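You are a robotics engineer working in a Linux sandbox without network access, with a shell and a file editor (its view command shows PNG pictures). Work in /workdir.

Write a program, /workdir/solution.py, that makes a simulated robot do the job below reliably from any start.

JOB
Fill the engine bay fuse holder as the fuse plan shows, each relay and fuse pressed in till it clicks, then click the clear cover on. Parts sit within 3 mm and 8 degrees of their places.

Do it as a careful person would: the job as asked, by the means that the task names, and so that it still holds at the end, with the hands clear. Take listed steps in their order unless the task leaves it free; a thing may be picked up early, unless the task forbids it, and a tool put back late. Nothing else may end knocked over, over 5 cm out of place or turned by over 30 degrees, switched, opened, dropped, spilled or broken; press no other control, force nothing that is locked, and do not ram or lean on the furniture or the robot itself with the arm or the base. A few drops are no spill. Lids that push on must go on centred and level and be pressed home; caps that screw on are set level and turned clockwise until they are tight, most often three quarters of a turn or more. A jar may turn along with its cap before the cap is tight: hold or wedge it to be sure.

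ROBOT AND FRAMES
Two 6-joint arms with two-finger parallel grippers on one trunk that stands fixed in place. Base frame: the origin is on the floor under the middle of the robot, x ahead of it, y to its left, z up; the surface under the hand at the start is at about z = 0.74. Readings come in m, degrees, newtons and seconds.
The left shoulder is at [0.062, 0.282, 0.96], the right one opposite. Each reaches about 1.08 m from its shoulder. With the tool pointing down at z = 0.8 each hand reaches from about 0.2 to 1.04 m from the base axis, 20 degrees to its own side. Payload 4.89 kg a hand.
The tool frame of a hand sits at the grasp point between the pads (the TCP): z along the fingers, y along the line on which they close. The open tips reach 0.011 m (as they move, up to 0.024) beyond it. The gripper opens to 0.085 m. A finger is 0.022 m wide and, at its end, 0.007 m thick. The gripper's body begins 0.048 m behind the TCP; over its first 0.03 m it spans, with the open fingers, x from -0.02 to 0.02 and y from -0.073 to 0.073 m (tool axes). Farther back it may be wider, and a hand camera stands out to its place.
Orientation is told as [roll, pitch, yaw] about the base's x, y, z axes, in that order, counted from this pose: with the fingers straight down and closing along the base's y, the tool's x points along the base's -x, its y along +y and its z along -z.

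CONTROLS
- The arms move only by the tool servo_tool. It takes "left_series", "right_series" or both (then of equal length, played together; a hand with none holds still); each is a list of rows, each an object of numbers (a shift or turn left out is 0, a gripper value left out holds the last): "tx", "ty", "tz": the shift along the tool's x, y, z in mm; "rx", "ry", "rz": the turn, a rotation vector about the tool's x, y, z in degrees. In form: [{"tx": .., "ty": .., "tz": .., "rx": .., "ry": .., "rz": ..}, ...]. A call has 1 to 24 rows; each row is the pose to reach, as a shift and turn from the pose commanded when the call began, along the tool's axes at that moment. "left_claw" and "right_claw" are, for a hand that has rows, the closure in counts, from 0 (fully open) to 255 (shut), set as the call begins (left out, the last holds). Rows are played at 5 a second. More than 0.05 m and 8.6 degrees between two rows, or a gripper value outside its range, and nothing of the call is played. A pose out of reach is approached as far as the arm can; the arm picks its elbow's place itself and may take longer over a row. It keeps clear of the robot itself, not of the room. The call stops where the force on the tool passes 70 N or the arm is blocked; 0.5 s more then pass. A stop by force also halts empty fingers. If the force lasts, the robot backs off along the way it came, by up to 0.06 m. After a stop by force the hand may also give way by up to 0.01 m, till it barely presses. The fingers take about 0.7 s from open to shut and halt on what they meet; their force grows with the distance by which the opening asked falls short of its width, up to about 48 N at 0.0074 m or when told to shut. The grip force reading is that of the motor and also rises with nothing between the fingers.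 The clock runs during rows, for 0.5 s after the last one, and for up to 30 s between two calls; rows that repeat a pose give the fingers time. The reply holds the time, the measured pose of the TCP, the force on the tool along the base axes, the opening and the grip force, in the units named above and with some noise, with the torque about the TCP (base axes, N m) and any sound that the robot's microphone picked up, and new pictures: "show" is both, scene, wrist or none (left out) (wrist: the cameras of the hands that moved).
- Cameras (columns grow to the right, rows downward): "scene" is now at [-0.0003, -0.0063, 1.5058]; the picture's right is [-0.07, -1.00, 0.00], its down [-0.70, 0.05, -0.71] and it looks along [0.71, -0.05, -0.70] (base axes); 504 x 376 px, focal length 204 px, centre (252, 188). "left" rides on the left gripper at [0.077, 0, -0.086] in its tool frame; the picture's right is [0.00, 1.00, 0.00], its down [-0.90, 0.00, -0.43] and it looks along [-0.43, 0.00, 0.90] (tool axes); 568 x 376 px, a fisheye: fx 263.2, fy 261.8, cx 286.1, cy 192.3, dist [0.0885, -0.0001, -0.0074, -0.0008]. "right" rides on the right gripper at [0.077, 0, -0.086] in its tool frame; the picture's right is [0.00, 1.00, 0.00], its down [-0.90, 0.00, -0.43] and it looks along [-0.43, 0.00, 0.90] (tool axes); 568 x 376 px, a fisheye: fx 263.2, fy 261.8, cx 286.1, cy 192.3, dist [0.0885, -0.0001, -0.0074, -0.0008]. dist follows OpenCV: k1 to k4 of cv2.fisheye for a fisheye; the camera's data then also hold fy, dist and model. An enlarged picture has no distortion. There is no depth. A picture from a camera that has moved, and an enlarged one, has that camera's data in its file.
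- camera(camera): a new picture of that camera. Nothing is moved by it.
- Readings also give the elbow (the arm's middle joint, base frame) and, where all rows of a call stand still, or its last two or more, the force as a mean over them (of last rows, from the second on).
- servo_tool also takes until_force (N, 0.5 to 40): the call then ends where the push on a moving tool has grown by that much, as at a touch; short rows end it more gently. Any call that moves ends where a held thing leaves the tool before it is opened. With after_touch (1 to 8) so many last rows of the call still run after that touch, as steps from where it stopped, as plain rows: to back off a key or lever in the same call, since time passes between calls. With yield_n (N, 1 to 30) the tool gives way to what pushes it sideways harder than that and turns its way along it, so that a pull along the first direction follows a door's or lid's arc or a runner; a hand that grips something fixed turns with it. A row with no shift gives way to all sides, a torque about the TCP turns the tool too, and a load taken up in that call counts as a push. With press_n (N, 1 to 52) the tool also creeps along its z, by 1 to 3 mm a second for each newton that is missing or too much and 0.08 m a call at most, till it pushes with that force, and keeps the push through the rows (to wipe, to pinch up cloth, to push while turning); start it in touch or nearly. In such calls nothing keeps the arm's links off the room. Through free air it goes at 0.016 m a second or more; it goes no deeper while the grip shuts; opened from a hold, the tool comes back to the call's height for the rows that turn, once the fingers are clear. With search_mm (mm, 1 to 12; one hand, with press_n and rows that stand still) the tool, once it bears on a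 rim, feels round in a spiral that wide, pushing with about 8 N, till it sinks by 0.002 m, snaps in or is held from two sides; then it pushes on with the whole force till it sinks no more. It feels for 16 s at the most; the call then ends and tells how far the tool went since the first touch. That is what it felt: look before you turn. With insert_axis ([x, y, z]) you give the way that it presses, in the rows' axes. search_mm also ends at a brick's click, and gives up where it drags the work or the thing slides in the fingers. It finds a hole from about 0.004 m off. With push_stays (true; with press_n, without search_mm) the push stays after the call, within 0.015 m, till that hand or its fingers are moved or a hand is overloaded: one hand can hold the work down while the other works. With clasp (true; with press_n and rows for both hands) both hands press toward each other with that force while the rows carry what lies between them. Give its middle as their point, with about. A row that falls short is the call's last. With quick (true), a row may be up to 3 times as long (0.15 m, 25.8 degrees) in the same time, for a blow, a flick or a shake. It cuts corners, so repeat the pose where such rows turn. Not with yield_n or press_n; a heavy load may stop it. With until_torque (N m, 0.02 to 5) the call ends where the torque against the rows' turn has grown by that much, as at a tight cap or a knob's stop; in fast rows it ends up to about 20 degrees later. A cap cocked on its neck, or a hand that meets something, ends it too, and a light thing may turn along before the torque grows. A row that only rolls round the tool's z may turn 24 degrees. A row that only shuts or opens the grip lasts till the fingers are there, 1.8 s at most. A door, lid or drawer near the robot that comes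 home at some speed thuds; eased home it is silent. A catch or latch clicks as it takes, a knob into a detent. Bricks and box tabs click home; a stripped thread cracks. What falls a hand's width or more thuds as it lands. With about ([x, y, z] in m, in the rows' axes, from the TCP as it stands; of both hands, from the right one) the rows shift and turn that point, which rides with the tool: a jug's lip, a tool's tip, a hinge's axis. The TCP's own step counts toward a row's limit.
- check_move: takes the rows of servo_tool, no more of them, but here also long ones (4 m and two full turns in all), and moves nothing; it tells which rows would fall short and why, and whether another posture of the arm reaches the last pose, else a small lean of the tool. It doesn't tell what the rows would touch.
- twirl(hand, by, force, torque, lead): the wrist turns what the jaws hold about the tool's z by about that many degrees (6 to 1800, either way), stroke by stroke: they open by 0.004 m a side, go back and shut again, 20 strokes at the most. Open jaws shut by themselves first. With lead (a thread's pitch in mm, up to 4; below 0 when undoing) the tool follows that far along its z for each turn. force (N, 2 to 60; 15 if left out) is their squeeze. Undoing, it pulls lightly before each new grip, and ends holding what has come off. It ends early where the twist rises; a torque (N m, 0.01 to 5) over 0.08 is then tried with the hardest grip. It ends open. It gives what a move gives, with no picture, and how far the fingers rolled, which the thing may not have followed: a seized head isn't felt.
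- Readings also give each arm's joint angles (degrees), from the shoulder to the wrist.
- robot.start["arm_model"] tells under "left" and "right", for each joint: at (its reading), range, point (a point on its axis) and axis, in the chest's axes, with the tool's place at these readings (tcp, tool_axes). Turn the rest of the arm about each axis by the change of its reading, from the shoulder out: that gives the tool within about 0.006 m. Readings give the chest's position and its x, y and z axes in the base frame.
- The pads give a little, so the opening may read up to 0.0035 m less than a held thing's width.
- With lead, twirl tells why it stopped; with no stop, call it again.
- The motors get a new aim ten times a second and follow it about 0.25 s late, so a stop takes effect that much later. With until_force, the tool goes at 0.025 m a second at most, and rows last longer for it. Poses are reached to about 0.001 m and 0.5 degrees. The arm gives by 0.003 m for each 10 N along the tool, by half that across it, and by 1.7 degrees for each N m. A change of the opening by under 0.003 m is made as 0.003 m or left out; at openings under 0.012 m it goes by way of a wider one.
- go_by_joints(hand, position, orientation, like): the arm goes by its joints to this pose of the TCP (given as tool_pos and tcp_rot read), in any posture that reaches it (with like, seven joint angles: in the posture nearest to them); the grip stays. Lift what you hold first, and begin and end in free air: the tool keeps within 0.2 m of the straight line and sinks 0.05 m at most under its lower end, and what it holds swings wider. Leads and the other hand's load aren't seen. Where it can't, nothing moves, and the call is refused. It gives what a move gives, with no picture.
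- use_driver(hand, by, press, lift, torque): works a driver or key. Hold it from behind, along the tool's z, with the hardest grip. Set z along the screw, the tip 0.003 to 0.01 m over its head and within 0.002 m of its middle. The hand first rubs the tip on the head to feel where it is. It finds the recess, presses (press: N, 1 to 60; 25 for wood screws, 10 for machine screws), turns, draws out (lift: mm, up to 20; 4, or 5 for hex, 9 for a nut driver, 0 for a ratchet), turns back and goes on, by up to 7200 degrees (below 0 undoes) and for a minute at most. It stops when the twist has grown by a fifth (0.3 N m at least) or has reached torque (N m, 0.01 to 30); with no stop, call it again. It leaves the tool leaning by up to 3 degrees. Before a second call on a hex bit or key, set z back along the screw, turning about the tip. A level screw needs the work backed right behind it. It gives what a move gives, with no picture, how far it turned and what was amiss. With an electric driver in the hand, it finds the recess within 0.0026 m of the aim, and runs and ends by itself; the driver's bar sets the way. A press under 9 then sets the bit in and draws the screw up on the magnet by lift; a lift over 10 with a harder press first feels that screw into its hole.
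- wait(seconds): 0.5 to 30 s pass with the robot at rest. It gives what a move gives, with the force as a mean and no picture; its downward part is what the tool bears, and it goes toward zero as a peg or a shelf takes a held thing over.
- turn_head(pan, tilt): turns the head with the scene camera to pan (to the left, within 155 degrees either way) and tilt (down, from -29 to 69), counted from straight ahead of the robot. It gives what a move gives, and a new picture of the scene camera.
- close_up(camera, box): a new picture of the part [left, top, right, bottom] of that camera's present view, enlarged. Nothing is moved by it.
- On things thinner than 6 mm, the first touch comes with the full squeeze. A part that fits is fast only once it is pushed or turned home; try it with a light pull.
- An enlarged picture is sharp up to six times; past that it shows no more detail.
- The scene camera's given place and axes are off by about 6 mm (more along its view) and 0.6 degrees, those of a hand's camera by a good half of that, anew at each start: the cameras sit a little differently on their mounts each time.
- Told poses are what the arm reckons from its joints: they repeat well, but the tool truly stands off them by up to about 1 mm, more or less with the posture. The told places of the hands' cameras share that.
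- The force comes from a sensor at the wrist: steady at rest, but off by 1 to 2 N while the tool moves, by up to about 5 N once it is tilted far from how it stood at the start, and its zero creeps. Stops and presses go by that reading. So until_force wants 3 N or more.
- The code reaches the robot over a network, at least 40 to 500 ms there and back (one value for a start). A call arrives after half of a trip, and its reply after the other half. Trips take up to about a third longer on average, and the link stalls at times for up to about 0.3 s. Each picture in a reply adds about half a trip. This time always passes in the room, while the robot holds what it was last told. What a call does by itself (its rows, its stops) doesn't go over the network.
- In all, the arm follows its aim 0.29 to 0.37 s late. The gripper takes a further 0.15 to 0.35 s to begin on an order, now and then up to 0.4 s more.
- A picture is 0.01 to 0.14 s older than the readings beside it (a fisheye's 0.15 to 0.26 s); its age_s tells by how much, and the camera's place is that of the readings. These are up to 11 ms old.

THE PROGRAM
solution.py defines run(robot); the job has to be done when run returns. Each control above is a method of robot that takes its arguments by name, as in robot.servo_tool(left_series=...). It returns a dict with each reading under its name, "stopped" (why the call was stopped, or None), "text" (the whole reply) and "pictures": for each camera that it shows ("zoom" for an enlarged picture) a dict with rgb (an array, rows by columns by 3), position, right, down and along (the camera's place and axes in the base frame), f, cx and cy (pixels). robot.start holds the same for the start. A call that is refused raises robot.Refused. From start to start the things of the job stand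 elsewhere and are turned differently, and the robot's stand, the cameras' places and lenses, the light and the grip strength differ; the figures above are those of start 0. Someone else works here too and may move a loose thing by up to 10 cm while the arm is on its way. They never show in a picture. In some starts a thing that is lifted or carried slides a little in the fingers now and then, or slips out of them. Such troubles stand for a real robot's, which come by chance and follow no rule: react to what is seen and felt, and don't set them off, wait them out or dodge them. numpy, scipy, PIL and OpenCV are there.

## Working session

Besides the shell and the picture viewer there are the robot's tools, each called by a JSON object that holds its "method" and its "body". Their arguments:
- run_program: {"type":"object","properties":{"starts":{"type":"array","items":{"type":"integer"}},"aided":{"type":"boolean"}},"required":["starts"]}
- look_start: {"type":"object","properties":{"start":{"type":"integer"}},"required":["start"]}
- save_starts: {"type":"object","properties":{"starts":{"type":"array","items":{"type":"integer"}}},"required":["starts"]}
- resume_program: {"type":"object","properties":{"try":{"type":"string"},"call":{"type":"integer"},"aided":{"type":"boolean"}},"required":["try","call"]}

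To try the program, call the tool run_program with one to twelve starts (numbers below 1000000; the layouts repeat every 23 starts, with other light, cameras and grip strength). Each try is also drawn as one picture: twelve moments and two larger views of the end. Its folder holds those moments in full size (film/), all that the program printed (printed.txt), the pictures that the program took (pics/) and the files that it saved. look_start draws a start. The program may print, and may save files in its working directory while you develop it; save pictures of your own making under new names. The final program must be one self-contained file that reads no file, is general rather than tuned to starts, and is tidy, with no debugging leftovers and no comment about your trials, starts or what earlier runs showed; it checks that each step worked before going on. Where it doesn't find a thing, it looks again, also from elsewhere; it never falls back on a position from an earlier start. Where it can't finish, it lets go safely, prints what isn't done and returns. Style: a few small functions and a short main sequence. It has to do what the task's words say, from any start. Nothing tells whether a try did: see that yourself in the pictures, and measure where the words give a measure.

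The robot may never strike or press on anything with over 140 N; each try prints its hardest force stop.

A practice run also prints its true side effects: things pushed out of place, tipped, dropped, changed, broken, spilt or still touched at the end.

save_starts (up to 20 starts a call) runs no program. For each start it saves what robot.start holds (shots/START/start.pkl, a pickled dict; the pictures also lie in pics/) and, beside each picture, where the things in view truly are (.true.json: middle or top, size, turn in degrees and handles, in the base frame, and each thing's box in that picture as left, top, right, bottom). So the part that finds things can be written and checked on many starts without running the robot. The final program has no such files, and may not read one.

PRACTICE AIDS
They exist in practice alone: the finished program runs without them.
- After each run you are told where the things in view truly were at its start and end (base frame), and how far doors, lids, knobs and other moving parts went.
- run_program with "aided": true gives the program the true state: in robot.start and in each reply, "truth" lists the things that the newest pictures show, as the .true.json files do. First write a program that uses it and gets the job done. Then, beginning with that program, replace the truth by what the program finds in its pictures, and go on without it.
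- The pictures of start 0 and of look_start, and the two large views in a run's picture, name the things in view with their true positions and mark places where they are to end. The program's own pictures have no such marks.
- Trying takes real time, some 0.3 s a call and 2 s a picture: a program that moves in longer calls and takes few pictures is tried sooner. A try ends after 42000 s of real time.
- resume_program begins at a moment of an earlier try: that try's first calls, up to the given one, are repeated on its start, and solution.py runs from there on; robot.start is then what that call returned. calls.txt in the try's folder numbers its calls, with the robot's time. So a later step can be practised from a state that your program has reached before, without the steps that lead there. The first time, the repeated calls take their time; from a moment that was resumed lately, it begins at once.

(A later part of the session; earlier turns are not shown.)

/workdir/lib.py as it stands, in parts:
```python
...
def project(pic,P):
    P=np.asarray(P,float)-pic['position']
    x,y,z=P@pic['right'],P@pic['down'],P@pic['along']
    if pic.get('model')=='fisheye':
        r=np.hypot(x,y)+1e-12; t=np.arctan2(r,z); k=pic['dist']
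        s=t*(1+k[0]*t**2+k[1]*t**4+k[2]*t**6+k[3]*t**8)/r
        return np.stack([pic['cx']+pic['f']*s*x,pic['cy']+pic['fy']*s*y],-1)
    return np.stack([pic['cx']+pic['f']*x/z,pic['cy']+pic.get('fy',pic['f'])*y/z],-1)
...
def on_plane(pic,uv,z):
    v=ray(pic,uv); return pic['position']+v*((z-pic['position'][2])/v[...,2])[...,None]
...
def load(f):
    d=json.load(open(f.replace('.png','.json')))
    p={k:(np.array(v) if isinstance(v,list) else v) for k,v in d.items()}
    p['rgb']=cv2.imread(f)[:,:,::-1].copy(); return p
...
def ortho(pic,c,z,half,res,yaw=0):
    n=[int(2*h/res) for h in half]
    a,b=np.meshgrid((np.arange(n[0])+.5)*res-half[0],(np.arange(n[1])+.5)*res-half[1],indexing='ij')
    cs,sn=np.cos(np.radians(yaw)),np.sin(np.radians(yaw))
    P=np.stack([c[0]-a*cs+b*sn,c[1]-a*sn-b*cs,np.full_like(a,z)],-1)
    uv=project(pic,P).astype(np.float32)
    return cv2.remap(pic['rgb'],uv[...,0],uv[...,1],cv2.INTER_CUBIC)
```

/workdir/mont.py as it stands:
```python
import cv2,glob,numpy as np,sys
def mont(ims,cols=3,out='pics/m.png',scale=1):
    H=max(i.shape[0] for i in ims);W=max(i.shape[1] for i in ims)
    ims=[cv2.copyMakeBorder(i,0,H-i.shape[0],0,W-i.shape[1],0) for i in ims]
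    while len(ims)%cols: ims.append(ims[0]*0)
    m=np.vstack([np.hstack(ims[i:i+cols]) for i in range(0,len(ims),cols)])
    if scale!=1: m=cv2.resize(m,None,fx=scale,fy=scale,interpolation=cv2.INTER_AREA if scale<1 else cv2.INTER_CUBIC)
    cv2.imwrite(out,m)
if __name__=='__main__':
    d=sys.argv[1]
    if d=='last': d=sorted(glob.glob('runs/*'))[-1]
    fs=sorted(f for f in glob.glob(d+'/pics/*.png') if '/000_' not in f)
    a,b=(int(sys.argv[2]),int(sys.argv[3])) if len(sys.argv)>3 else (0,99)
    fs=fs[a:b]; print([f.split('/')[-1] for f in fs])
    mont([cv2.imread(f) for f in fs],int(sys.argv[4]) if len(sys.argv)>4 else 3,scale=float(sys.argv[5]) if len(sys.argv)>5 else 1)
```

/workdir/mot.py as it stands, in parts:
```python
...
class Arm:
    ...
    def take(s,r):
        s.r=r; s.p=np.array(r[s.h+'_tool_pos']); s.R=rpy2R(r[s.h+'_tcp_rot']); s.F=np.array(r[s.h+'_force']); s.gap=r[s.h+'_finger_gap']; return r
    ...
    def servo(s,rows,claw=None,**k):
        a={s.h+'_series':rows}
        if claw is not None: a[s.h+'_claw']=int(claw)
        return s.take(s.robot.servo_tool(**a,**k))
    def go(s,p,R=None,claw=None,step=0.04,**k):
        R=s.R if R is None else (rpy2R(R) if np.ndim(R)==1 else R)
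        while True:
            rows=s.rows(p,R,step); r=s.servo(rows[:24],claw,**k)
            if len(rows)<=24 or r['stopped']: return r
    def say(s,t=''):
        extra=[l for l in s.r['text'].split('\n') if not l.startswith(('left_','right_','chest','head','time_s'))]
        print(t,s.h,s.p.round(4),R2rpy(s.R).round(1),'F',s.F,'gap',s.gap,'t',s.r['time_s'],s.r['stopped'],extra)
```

View /workdir/pics/m.png

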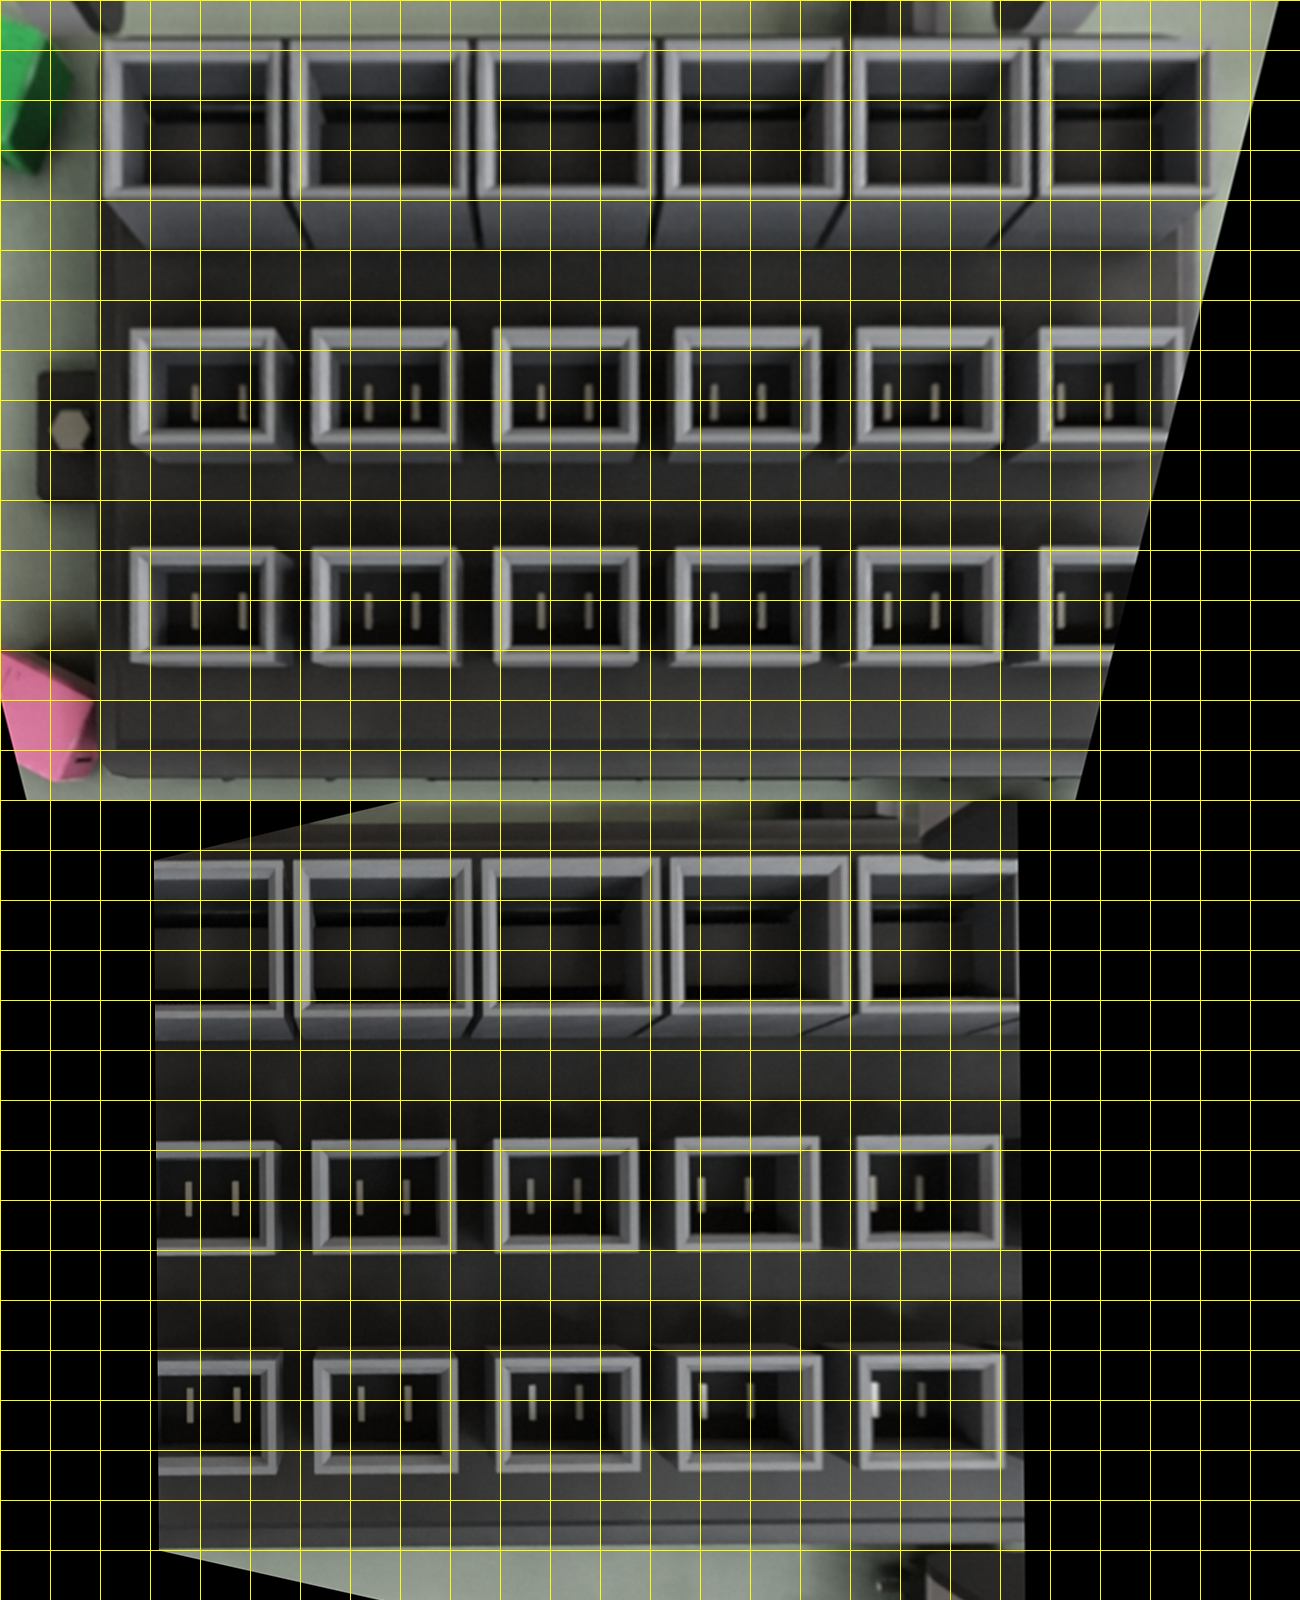

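```bash
cd /workdir; python3 -c "
from lib import *
from mont import mont
ims=[]
for s in range(12):
    d=pickle.load(open(f'shots/{s}/start.pkl','rb'))
    a=ortho(d['pictures']['scene'],(0.85,0.0),0.76,(0.4,0.65),0.0025)[:,:,::-1].copy()
    for sy in (0.42,-0.42): cv2.circle(a,(int((0.65-sy)/0.0025),int((1.25-0.06)/0.0025)),int(0.913/0.0025),(0,255,255),1)
    for x in (0.6,0.8,1.0): cv2.putText(a,str(x),(0,int((1.25-x)/0.0025)),0,0.4,(255,255,255)); cv2.line(a,(0,int((1.25-x)/0.0025)),(20,int((1.25-x)/0.0025)),(255,255,255))
    cv2.putText(a,str(s),(250,310),0,0.6,(0,255,255),2)
    ims.append(a)
    print(s,d['left_tool_pos'],d['right_tool_pos'],d['head pan, tilt'],d['pictures']['scene']['position'],d['pictures']['scene']['f'],d['pictures']['left']['f'],d['chest position'])
mont(ims,3)
"

```

```text
0 [0.6437, 0.2959, 1.0203] [0.7185, -0.3101, 0.991] [-4.2, 44.4] [-3.0000e-04 -6.3000e-03  1.5058e+00] 203.7 263.2 [0.0, 0.0, 0.96]
1 [0.6369, 0.3406, 0.995] [0.6762, -0.2173, 1.027] [-0.7, 34.4] [ 7.2000e-03 -1.2000e-03  1.5216e+00] 260.0 263.2 [-0.0002, -0.0001, 0.96]
2 [0.6302, 0.3786, 1.0252] [0.5437, -0.1362, 1.0856] [1.9, 44.3] [0.     0.0028 1.506 ] 197.1 263.2 [0.0001, 0.0, 0.9599]
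3 [0.5272, 0.28, 1.0764] [0.6028, -0.1848, 1.0474] [6.1, 43.1] [5.0000e-04 9.3000e-03 1.5077e+00] 203.4 263.2 [0.0001, 0.0001, 0.9601]
4 [0.5452, 0.1289, 1.0531] [0.4955, -0.2626, 1.0955] [-9.2, 44.3] [-1.100e-03 -1.380e-02  1.506e+00] 231.1 263.2 [0.0, 0.0, 0.96]
5 [0.5995, 0.3007, 1.0229] [0.5468, -0.1229, 0.9946] [0.8, 44.3] [0.000e+00 1.200e-03 1.506e+00] 232.1 263.2 [0.0001, -0.0001, 0.96]
6 [0.5239, 0.1992, 1.0944] [0.6751, -0.2438, 1.0573] [-3.1, 44.7] [-4.0000e-04 -4.6000e-03  1.5054e+00] 234.8 263.2 [0.0, 0.0001, 0.9599]
7 [0.5803, 0.2473, 1.0933] [0.6082, -0.2645, 0.9863] [-3.3, 43.4] [ 7.0000e-04 -4.9000e-03  1.5072e+00] 205.6 263.2 [0.0, 0.0, 0.9599]
8 [0.6317, 0.1657, 0.9902] [0.5553, -0.3325, 1.0826] [-1.9, 43.3] [ 8.0000e-04 -2.9000e-03  1.5075e+00] 221.4 263.2 [-0.0001, 0.0, 0.9599]
9 [0.586, 0.1832, 1.0403] [0.6655, -0.325, 0.9934] [2.2, 43.5] [7.0000e-04 3.3000e-03 1.5071e+00] 251.6 263.2 [-0.0001, 0.0001, 0.96]
10 [0.5832, 0.2765, 1.0736] [0.5485, -0.2563, 1.0675] [-6.9, 39.3] [ 0.0034 -0.0108  1.5137] 222.7 263.2 [-0.0, 0.0, 0.96]
11 [0.5056, 0.3823, 1.0013] [0.5408, -0.1479, 1.0089] [7.1, 38.0] [0.0042 0.0113 1.5157] 200.0 263.2 [0.0001, 0.0001, 0.96]
```

View /workdir/pics/m.png

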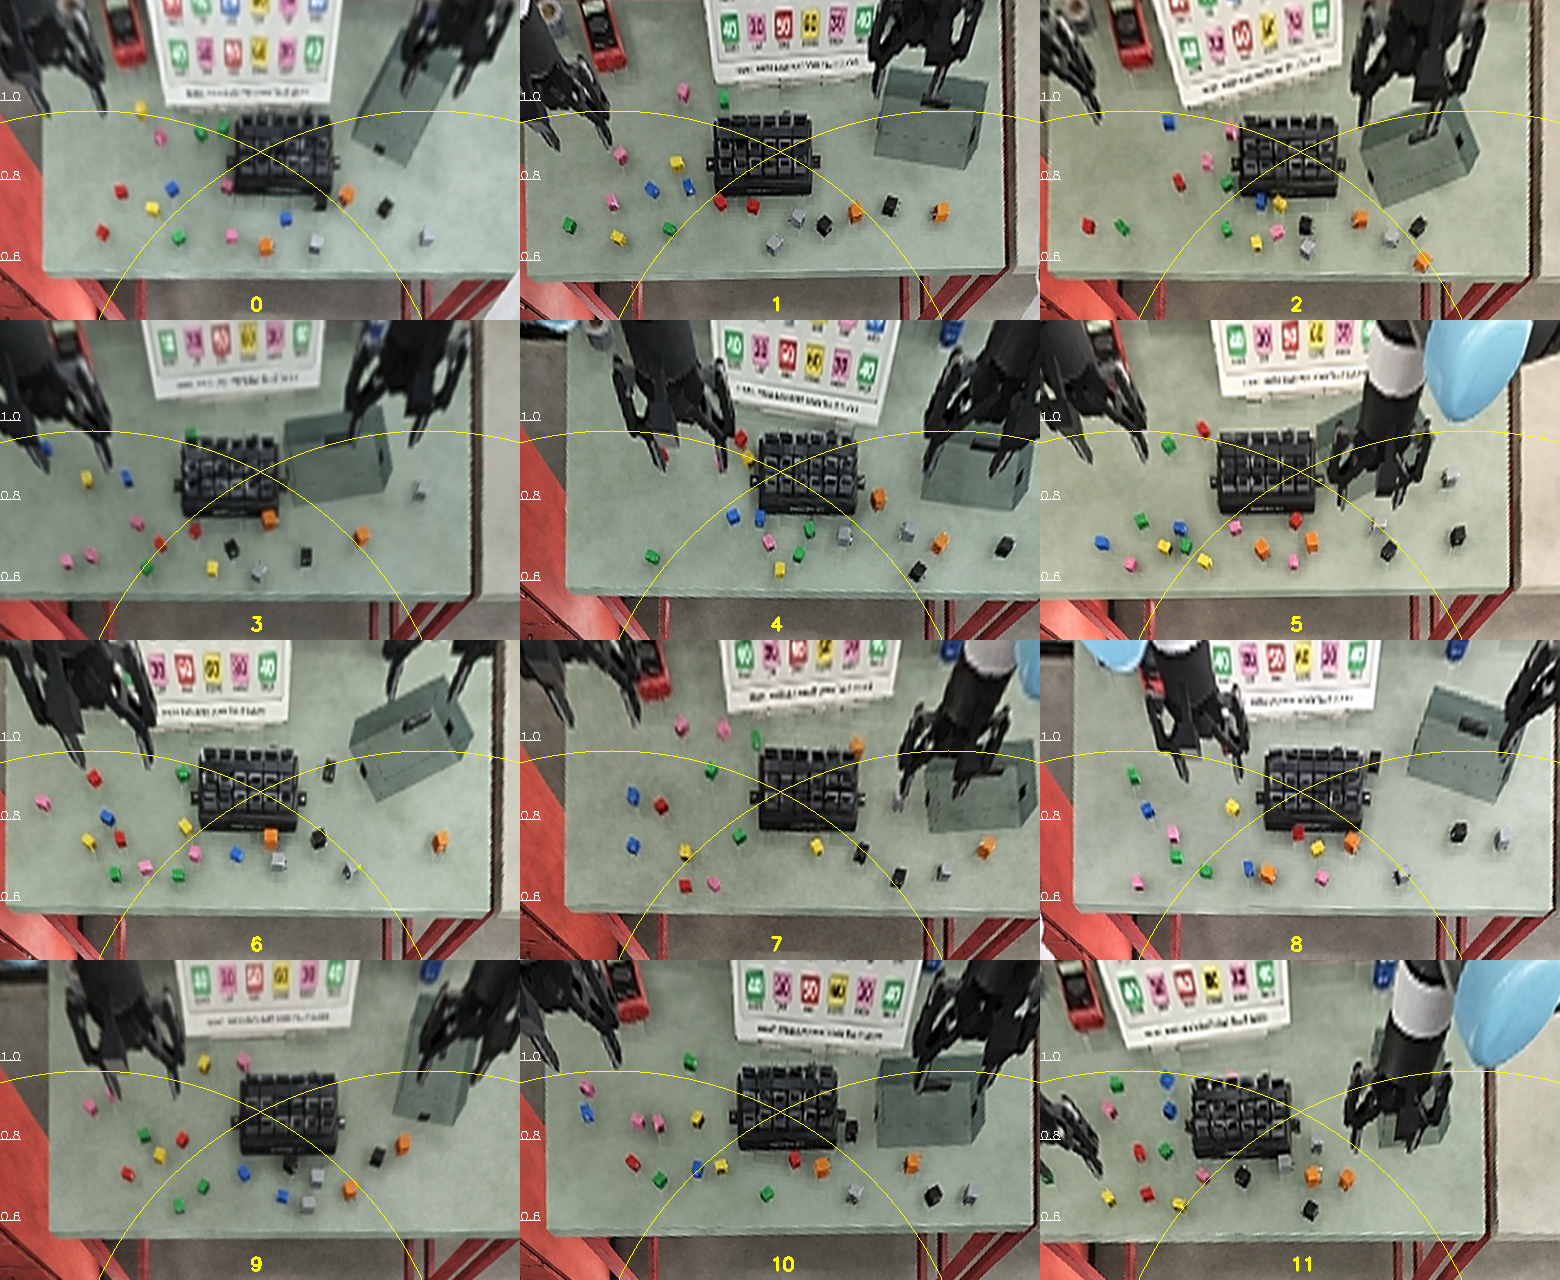

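```bash
cd /workdir; cat > fit_holder.py <<'E'
from lib import *
from scipy.optimize import least_squares
from scipy.ndimage import map_coordinates
from mont import mont
def corr(pic,c):
    R=np.stack([pic['right'],pic['down'],pic['along']],1)
    u,_,vt=np.linalg.svd(R);R=u@vt
    R2=R@Rot.from_rotvec(c[3:]).as_matrix()
    q=dict(pic); q.update(position=pic['position']+R@c[:3],right=R2[:,0],down=R2[:,1],along=R2[:,2]); return q
def model(g):
    x,y,yaw,zf,zr,pitch,r0,r2,fw,fd,rw,rd=g
    P=[];N=[];K=[]
    for r,(xx,z,w,d) in enumerate([(r0,zf,fw,fd),(0,zf,fw,fd),(r2,zr,rw,rd)]):
        for c in range(6):
            yy=(c-2.5)*pitch
            for s in (-1,1):
                for t in np.linspace(-.35,.35,4):
                    P.append([xx+s*d/2,yy+t*w,z]);N.append([s,0,0]);K.append(r)
                    P.append([xx+t*d,yy+s*w/2,z]);N.append([0,s,0]);K.append(r)
    R=Rot.from_euler('z',yaw).as_matrix()
    return np.array(P)@R.T+[x,y,0],np.array(N)@R.T,np.array(K)
pics=[load(glob.glob(f'runs/005_start0/pics/{n:03d}_*.png')[0]) for n in (3,6,8,10,14,17,21)]+[load(glob.glob(f'runs/004_start0/pics/{n:03d}_*.png')[0]) for n in (4,8,12)]
g0=np.array([0.863,-0.069,0,0.788,0.793,0.036,-0.044,0.047,0.029,0.023,0.035,0.031])
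v=np.r_[np.zeros(6),g0]
for it,rng in enumerate([0.003,0.003,0.002,0.0015,0.001,0.0007,0.0005]):
    obs=[]
    P,N,K=model(v[6:])
    for p in pics:
        q=corr(p,v[:6]); gray=cv2.GaussianBlur(p['rgb'].astype(np.float32).mean(2),(0,0),0.7)
        ts=np.linspace(-rng,rng,41)
        uv=project(q,P[:,None]+N[:,None]*ts[None,:,None])
        I=map_coordinates(gray,[uv[...,1]-.5,uv[...,0]-.5],order=1)
        D=-np.gradient(I,axis=1)/np.linalg.norm(np.gradient(uv,axis=1),axis=2)
        k=D.argmax(1); ok=(D.max(1)>8)&(k>0)&(k<40)&(uv.min((1,2))>2)&(uv.max((1,2))<565)
        away=((q['position']-P)*N).sum(1)<0.0
        if it<3: ok&=away
        else: ok&=away|(D.max(1)>12)
        obs.append((np.where(ok)[0],uv[np.arange(len(k)),k][ok]))
    def res(v):
        P,N,K=model(v[6:]); out=[]
        for p,(i,uv) in zip(pics,obs):
            X=on_plane(corr(p,v[:6]),uv,P[i,2]); out.append(((X-P[i])*N[i]).sum(1)*1000)
        return out
    w=np.r_[np.ones(6)*30,np.zeros(3),np.ones(9)*(3000 if it<3 else 1)]
    s=least_squares(lambda v:np.r_[np.concatenate(res(v)),(v-np.r_[np.zeros(6),g0])*w],v,loss='soft_l1',f_scale=0.2,x_scale=0.001); v=s.x
    print((v*1000).round(2),[ (len(r),round(float(np.median(abs(r))),2)) for r in res(v)])
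np.save('cal0.npy',v)
ims=[]
P,N,K=model(v[6:])
for p in pics[:6]:
    im=p['rgb'][:,:,::-1].copy()
    for u in project(corr(p,v[:6]),P): cv2.circle(im,(int(u[0]),int(u[1])),1,(0,0,255),-1)
    ims.append(im)
mont(ims,3)
E
python3 fit_holder.py
```

```text
[ 3.1000e-01  2.6000e-01 -2.7000e+00  7.8000e-01  2.1000e+00  2.4900e+00
  8.6189e+02 -7.0140e+01  1.8400e+00  7.8799e+02  7.9444e+02  3.6330e+01
 -4.4140e+01  4.9470e+01  2.9220e+01  2.2990e+01  3.4760e+01  3.1040e+01] [(142, 0.23), (125, 0.19), (80, 0.15), (130, 0.28), (59, 0.21), (52, 0.08), (22, 0.69), (32, 0.32), (64, 0.27), (63, 0.48)]
[ 2.6000e-01 -1.2000e-01 -1.7400e+00  1.4000e+00  2.3500e+00  1.7400e+00
  8.6184e+02 -7.0180e+01  2.1500e+00  7.8672e+02  7.9400e+02  3.6390e+01
 -4.4200e+01  4.9110e+01  2.9330e+01  2.3010e+01  3.4240e+01  3.1040e+01] [(142, 0.24), (126, 0.2), (80, 0.18), (130, 0.3), (63, 0.17), (73, 0.25), (32, 0.58), (34, 0.24), (66, 0.24), (93, 0.42)]
[ 2.8000e-01  8.0000e-02 -1.6700e+00  2.2700e+00  2.1600e+00  1.2900e+00
  8.6183e+02 -7.0210e+01  2.3300e+00  7.8671e+02  7.9420e+02  3.6390e+01
 -4.4150e+01  4.9020e+01  2.9400e+01  2.3040e+01  3.4010e+01  3.1040e+01] [(142, 0.27), (126, 0.19), (80, 0.17), (129, 0.28), (66, 0.16), (70, 0.2), (35, 0.65), (35, 0.19), (67, 0.22), (89, 0.43)]
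[-1.3000e-01 -6.0000e-02 -1.4300e+00  2.1600e+00  4.3700e+00  7.5000e-01
  8.6180e+02 -7.0150e+01  3.2700e+00  7.8663e+02  7.9339e+02  3.6410e+01
 -4.4150e+01  4.9710e+01  2.9070e+01  2.3020e+01  3.4690e+01  3.0390e+01] [(271, 0.26), (211, 0.17), (140, 0.16), (215, 0.32), (108, 0.19), (114, 0.15), (52, 0.85), (59, 0.26), (119, 0.31), (155, 0.28)]
[-2.3000e-01  1.0000e-02 -1.4500e+00  2.8400e+00  4.7400e+00 -6.0000e-01
  8.6179e+02 -7.0170e+01  4.3400e+00  7.8659e+02  7.9303e+02  3.6430e+01
 -4.4180e+01  4.9850e+01  2.9080e+01  2.3030e+01  3.4740e+01  3.0400e+01] [(270, 0.27), (211, 0.16), (140, 0.16), (201, 0.31), (110, 0.15), (106, 0.13), (34, 0.9), (60, 0.23), (118, 0.3), (139, 0.26)]
[-3.1000e-01  1.3000e-01 -1.4500e+00  3.4700e+00  5.1500e+00 -1.3900e+00
  8.6178e+02 -7.0180e+01  4.7800e+00  7.8660e+02  7.9277e+02  3.6430e+01
 -4.4160e+01  4.9990e+01  2.9100e+01  2.3010e+01  3.4690e+01  3.0400e+01] [(253, 0.25), (200, 0.15), (140, 0.14), (176, 0.3), (110, 0.15), (101, 0.15), (28, 0.37), (60, 0.24), (115, 0.27), (130, 0.23)]
[-4.3000e-01  1.6000e-01 -1.4900e+00  3.6000e+00  5.7600e+00 -1.7700e+00
  8.6177e+02 -7.0180e+01  5.3200e+00  7.8663e+02  7.9269e+02  3.6440e+01
 -4.4150e+01  5.0030e+01  2.9090e+01  2.2980e+01  3.4700e+01  3.0370e+01] [(214, 0.22), (188, 0.14), (135, 0.15), (152, 0.21), (110, 0.14), (106, 0.11), (19, 0.12), (55, 0.21), (101, 0.25), (121, 0.17)]
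```

View /workdir/pics/m.png

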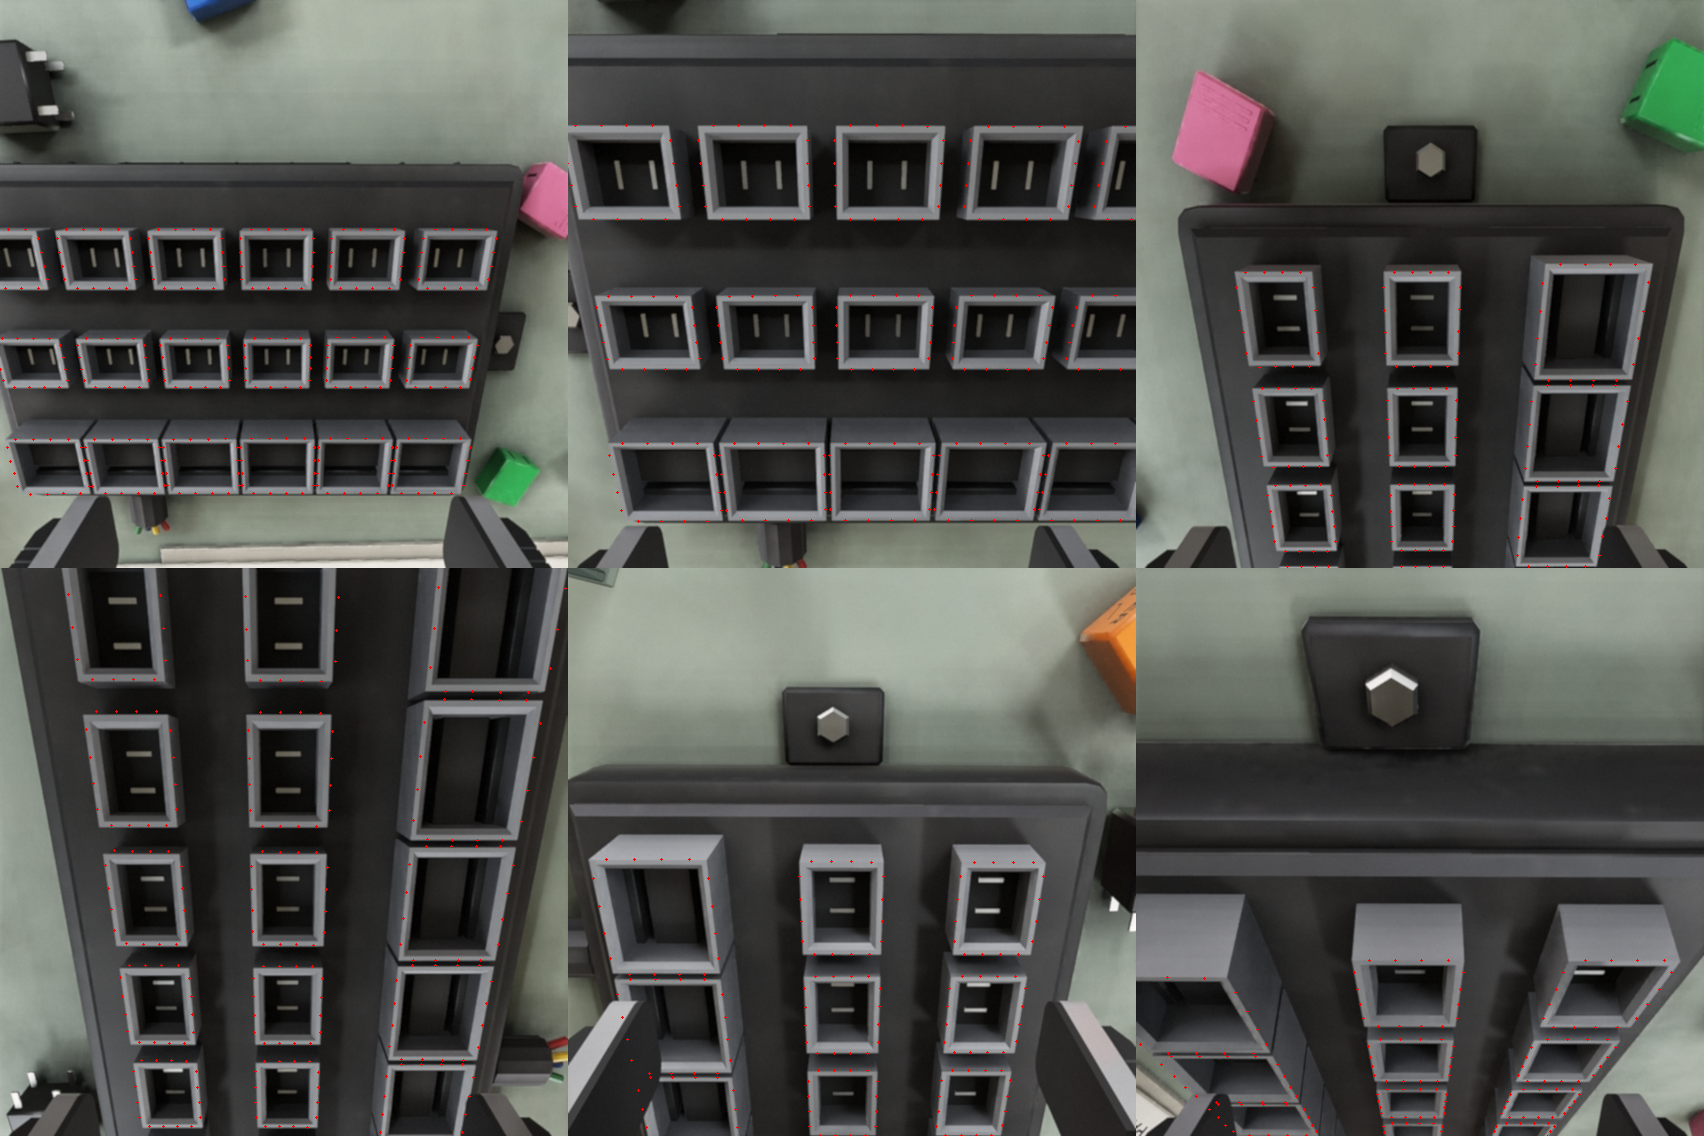

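```bash
cd /workdir; cat > body.py <<'E'
def run(robot):
    A=Arm(robot,'right'); B=Arm(robot,'left')
    A.go([0.62,-0.30,0.85],[0,0,0]); A.say()
    for i in range(3):
        A.take(robot.wait(seconds=0.5)); A.say()
    A.go([0.62,-0.30,0.80],[0,-30,30]); A.say()
    for i in range(3):
        A.take(robot.wait(seconds=0.5)); A.say()
    A.go([0.62,-0.30,0.80],[0,0,0])
    for claw in (0,100,150,190,255):
        A.go([0.62,-0.30,0.775],[0,0,0],claw=claw)
        A.take(robot.wait(seconds=1))
        A.go([0.62,-0.30,0.745],[0,0,0],step=0.0015,until_force=3); 
        A.take(robot.wait(seconds=0.5));print(claw,A.p,A.F,A.gap)
    for claw in (255,150):
      for pitch in (-45,-25):
        A.go([0.62,-0.30,0.79],claw=claw)
        A.go([0.62,-0.30,0.775],[0,pitch,0],claw=claw)
        A.go([0.62,-0.30,0.745],step=0.0015,until_force=3); 
        A.take(robot.wait(seconds=0.5));print(claw,pitch,A.p,A.F,A.gap)
    A.go([0.62,-0.30,0.85],[0,0,0])
    A.go([0.62,-0.10,0.85],[0,0,0],claw=150)
    B.go([0.60,0.25,0.95],[0,0,-90])
    B.go([0.62,0.20,0.93],[0,-60,-90]); B.say()
    robot.wait(seconds=1)
    robot.close_up(camera='left',box=[176,10,396,230])
    A.go([0.62,-0.10,0.85],[0,0,90],claw=150);robot.wait(seconds=1);A.say()
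    robot.close_up(camera='left',box=[176,10,396,230])
    A.go([0.62,-0.10,0.85],[0,0,90],claw=255);robot.wait(seconds=1);A.say()
    robot.close_up(camera='left',box=[176,10,396,230])
    robot.camera(camera='left')
E
cat mot.py body.py > solution.py
```

```text
(no output)
```

{"method": "run_program", "body": {"starts": [0]}}

```text
start 0: the program ran to its end; ended at 95 s after 58 calls; force stops 0; side effects: none; picture: runs/006_start0/film.png
truly, at the start (base frame, m): black cube relay middle [0.743, -0.325, 0.752], turned -41.0 degrees; black cube relay middle [0.754, -0.16, 0.752], turned 2.0 degrees; grey cube relay middle [0.671, -0.433, 0.752], turned -88.0 degrees; orange cube relay middle [0.641, -0.027, 0.752], turned -174.0 degrees; grey cube relay middle [0.652, -0.152, 0.752], turned -108.0 degrees; orange cube relay middle [0.768, -0.226, 0.752], turned 41.0 degrees; red cartridge fuse middle [0.784, 0.343, 0.748], turned -170.0 degrees; green cartridge fuse middle [0.935, 0.14, 0.748], turned 133.0 degrees; blue cartridge fuse middle [0.791, 0.213, 0.748], turned 37.0 degrees; yellow cartridge fuse middle [0.738, 0.263, 0.748], turned -13.0 degrees; pink cartridge fuse middle [0.797, 0.073, 0.748], turned 152.0 degrees; blue cartridge fuse middle [0.715, -0.075, 0.748], turned 16.0 degrees; green cartridge fuse middle [0.667, 0.197, 0.748], turned 37.0 degrees; pink cartridge fuse middle [0.67, 0.064, 0.748], turned 8.0 degrees; red cartridge fuse middle [0.68, 0.39, 0.748], turned -120.0 degrees; yellow cartridge fuse middle [0.99, 0.291, 0.748], turned 68.0 degrees
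truly, at the end (base frame, m): black cube relay middle [0.743, -0.325, 0.752], turned -41.0 degrees; black cube relay middle [0.754, -0.16, 0.752], turned 2.0 degrees; grey cube relay middle [0.671, -0.433, 0.752], turned -88.0 degrees; orange cube relay middle [0.641, -0.027, 0.752], turned -174.0 degrees; grey cube relay middle [0.652, -0.152, 0.752], turned -108.0 degrees; orange cube relay middle [0.768, -0.226, 0.752], turned 41.0 degrees; green cartridge fuse middle [0.935, 0.14, 0.748], turned 133.0 degrees; blue cartridge fuse middle [0.791, 0.213, 0.748], turned 37.0 degrees; yellow cartridge fuse middle [0.738, 0.263, 0.748], turned -13.0 degrees; pink cartridge fuse middle [0.797, 0.073, 0.748], turned 152.0 degrees; blue cartridge fuse middle [0.715, -0.075, 0.748], turned 16.0 degrees; green cartridge fuse middle [0.667, 0.197, 0.748], turned 37.0 degrees; pink cartridge fuse middle [0.67, 0.064, 0.748], turned 8.0 degrees; red cartridge fuse middle [0.68, 0.39, 0.748], turned -120.0 degrees; green cartridge fuse middle [0.946, 0.084, 0.748], turned 70.0 degrees; clear fuse cover middle [0.999, -0.37, 0.775], turned 153.0 degrees
 right [ 0.6195 -0.2997  0.8498] [0. 0. 0.] F [-0.8  0.3  0.3] gap 0.0852 t 1.7 None ["right joints allow a turn about the tool's z of: [170.0, -170.0]"]
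 right [ 0.6197 -0.2999  0.85  ] [0. 0. 0.] F [-0.4  0.2  0.4] gap 0.0852 t 2.8 None []
 right [ 0.6197 -0.2999  0.85  ] [0. 0. 0.] F [-0.6  0.2  0.4] gap 0.0852 t 3.9 None []
 right [ 0.6197 -0.2999  0.85  ] [0. 0. 0.] F [-0.4  0.3  0.3] gap 0.0852 t 5.0 None []
 right [ 0.6205 -0.3003  0.7996] [  0.  -30.   30.1] F [-1.8 -1.8 -0.4] gap 0.0852 t 7.0 None ["right joints allow a turn about the tool's z of: [210.0, -140.0]"]
 right [ 0.6204 -0.3001  0.7996] [  0.1 -30.   30.1] F [-1.9 -1.6 -0.5] gap 0.0852 t 8.1 None []
 right [ 0.6204 -0.3001  0.7996] [  0.1 -30.   30.1] F [-1.8 -1.6 -0.2] gap 0.0852 t 9.2 None []
 right [ 0.6204 -0.3001  0.7996] [  0.1 -30.   30.1] F [-1.6 -1.7 -0.3] gap 0.0852 t 10.3 None []
0 [ 0.6206 -0.2999  0.7511] [-0.9  0.8  0.4] 0.0852
100 [ 0.6201 -0.2996  0.7605] [-0.7 -0.4  0.2] 0.0524
150 [ 0.6194 -0.3     0.7632] [-0.5  0.2  1. ] 0.0352
190 [ 0.6204 -0.3     0.7641] [0.1 0.8 0.7] 0.0212
255 [ 0.6202 -0.2997  0.7637] [-0.9 -0.3  0.3] 0.0
255 -45 [ 0.6201 -0.2994  0.7647] [-2.2 -1.  -0.3] 0.0
255 -25 [ 0.6199 -0.2998  0.7664] [-1.7 -1.   0.2] 0.0
150 -45 [ 0.6198 -0.3005  0.7641] [-1.5 -1.6 -0.3] 0.0348
150 -25 [ 0.6207 -0.3001  0.7653] [-1.  -1.4 -0.1] 0.0348
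 left [0.62   0.2006 0.9307] [ -0.1 -60.3 -89.8] F [ 0.1  2.7 -1.6] gap 0.0852 t 83.5 None ["left joints allow a turn about the tool's z of: [60.0, -290.0]"]
 right [ 0.6196 -0.0984  0.8501] [ 0.2 -0.1 89.7] F [ 0.4 -0.3  0.1] gap 0.0348 t 89.2 None ["right joints allow a turn about the tool's z of: [240.0, -100.0]"]
 right [ 0.6206 -0.1008  0.85  ] [ 0.2  0.4 90.2] F [-0.2  0.1  0.3] gap 0.0 t 92.6 None ["right joints allow a turn about the tool's z of: [240.0, -100.0]"]
```

```bash
cd /workdir; python3 mont.py last 0 9 2
```

```text
['064_zoom.png', '068_zoom.png', '071_zoom.png', '073_left.png']
```

View /workdir/pics/m.png

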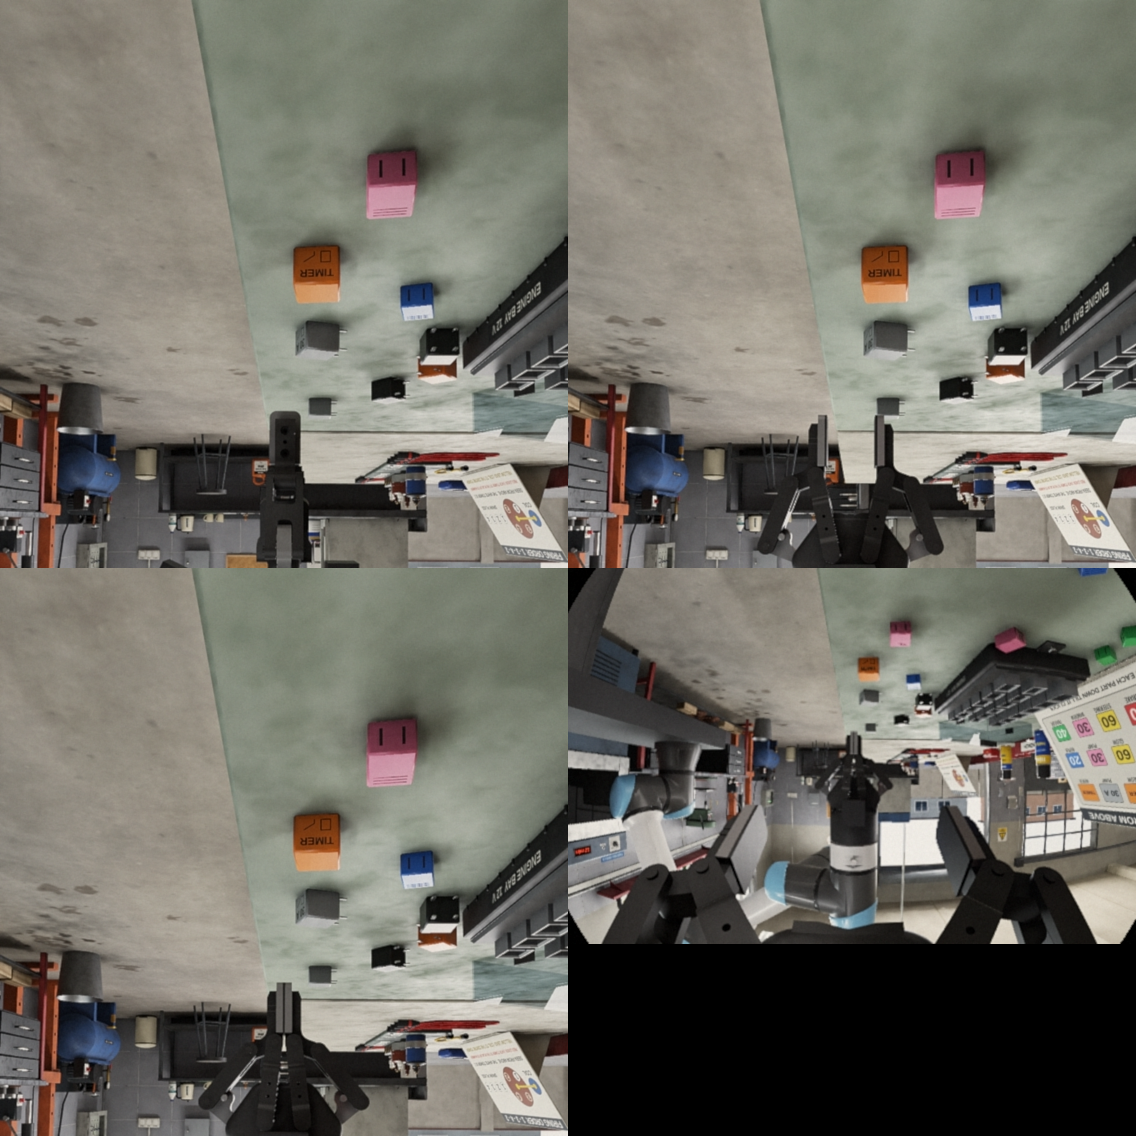

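```bash
cd /workdir; cat > body.py <<'E'
def claw(g): return int(np.clip(round((0.087-g)/0.000346),0,255))
def Rz(a): return Rot.from_euler('z',a,degrees=True).as_matrix()
def Ry(a): return Rot.from_euler('y',a,degrees=True).as_matrix()
def run(robot):
    A=Arm(robot,'right'); B=Arm(robot,'left')
    A.go([0.62,-0.10,0.85],[0,0,0],claw=150)
    B.go([0.60,0.25,0.95],[0,0,-90])
    B.go([0.62,0.20,0.93],[0,-60,-90])
    robot.close_up(camera='left',box=[206,150,366,310])
    A.go([0.62,-0.10,0.85],[0,0,-90],claw=150)
    robot.close_up(camera='left',box=[206,150,366,310])
    B.go([0.60,0.35,1.0],[0,-20,-90])
    # blue fuse
    c=np.array([0.715,-0.075,0.748]); yaw=16; th=45
    a=Rz(yaw)@[0,-1,0]; n=np.array([0,0,1.])
    z=-(np.cos(np.radians(th))*a+np.sin(np.radians(th))*n); x=-np.sin(np.radians(th))*a+np.cos(np.radians(th))*n
    R=np.stack([x,np.cross(z,x),z],1)
    T=c+0.004*a+0.002*n; p=T-0.024*z
    A.go(p-0.05*z+[0,0,0.03],R,claw=claw(0.040)); A.go(p-0.04*z,R)
    robot.close_up(camera='right',box=[216,130,356,270])
    A.go(p,R,step=0.01); A.say('at')
    A.servo([{}]*2,claw=255); A.say('shut')
    off=A.R.T@(c-A.p); offR=A.R.T@np.stack([-n,np.cross(a,-n),a],1)
    A.go(p+[0,0,0.08]); A.say('up')
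    robot.close_up(camera='right',box=[216,160,356,300])
    S=np.array([0.8618,-0.0702,0.7866])+Rz(0.2)@[0,-0.5*0.0364,0]
    Rg=Rz(0.2)@offR.T
    def pose(h): return S+[0,0,h+0.014]-Rg@off
    A.go(pose(0.03),Rg); A.go(pose(0.006),Rg); A.go(pose(0.006),Rg); A.say('over')
    robot.close_up(camera='right',box=[216,160,356,300])
    for h in (0.0,-0.002,-0.004,-0.006,-0.007):
        A.go(pose(h),Rg,step=0.002,until_force=10); A.say(h)
    robot.close_up(camera='right',box=[216,160,356,300])
    A.servo([{}]*2,claw=claw(0.030)); A.say('open')
    robot.close_up(camera='right',box=[216,160,356,300])
    A.go(A.p+[0,0,0.03]); A.servo([{}]*3,claw=255)
    corner=np.array([0.011,0,0.0237])
    top=lambda h: S+[0,0,h]-Rg@corner
    A.go(top(0.026),Rg)
    A.go(top(0.008),Rg,step=0.002,until_force=4); A.say('touch'); print('h',(A.p+A.R@corner-S))
    p0=A.p.copy()
    for i in range(1,9):
        A.servo([dict(zip(('tx','ty','tz'),A.R.T@[0,0,-1.5]))]); A.say(i); print('h',(A.p+A.R@corner-S).round(4))
        if A.F[2]>45: break
    A.go(top(0.05),Rg)
    robot.close_up(camera='right',box=[186,100,386,300])
E
cat mot.py body.py > solution.py; sed -i 's/if not l.startswith((/if not l.startswith(("right joints","left joints",/' mot.py; cat mot.py body.py > solution.py
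```

```text
(no output)
```

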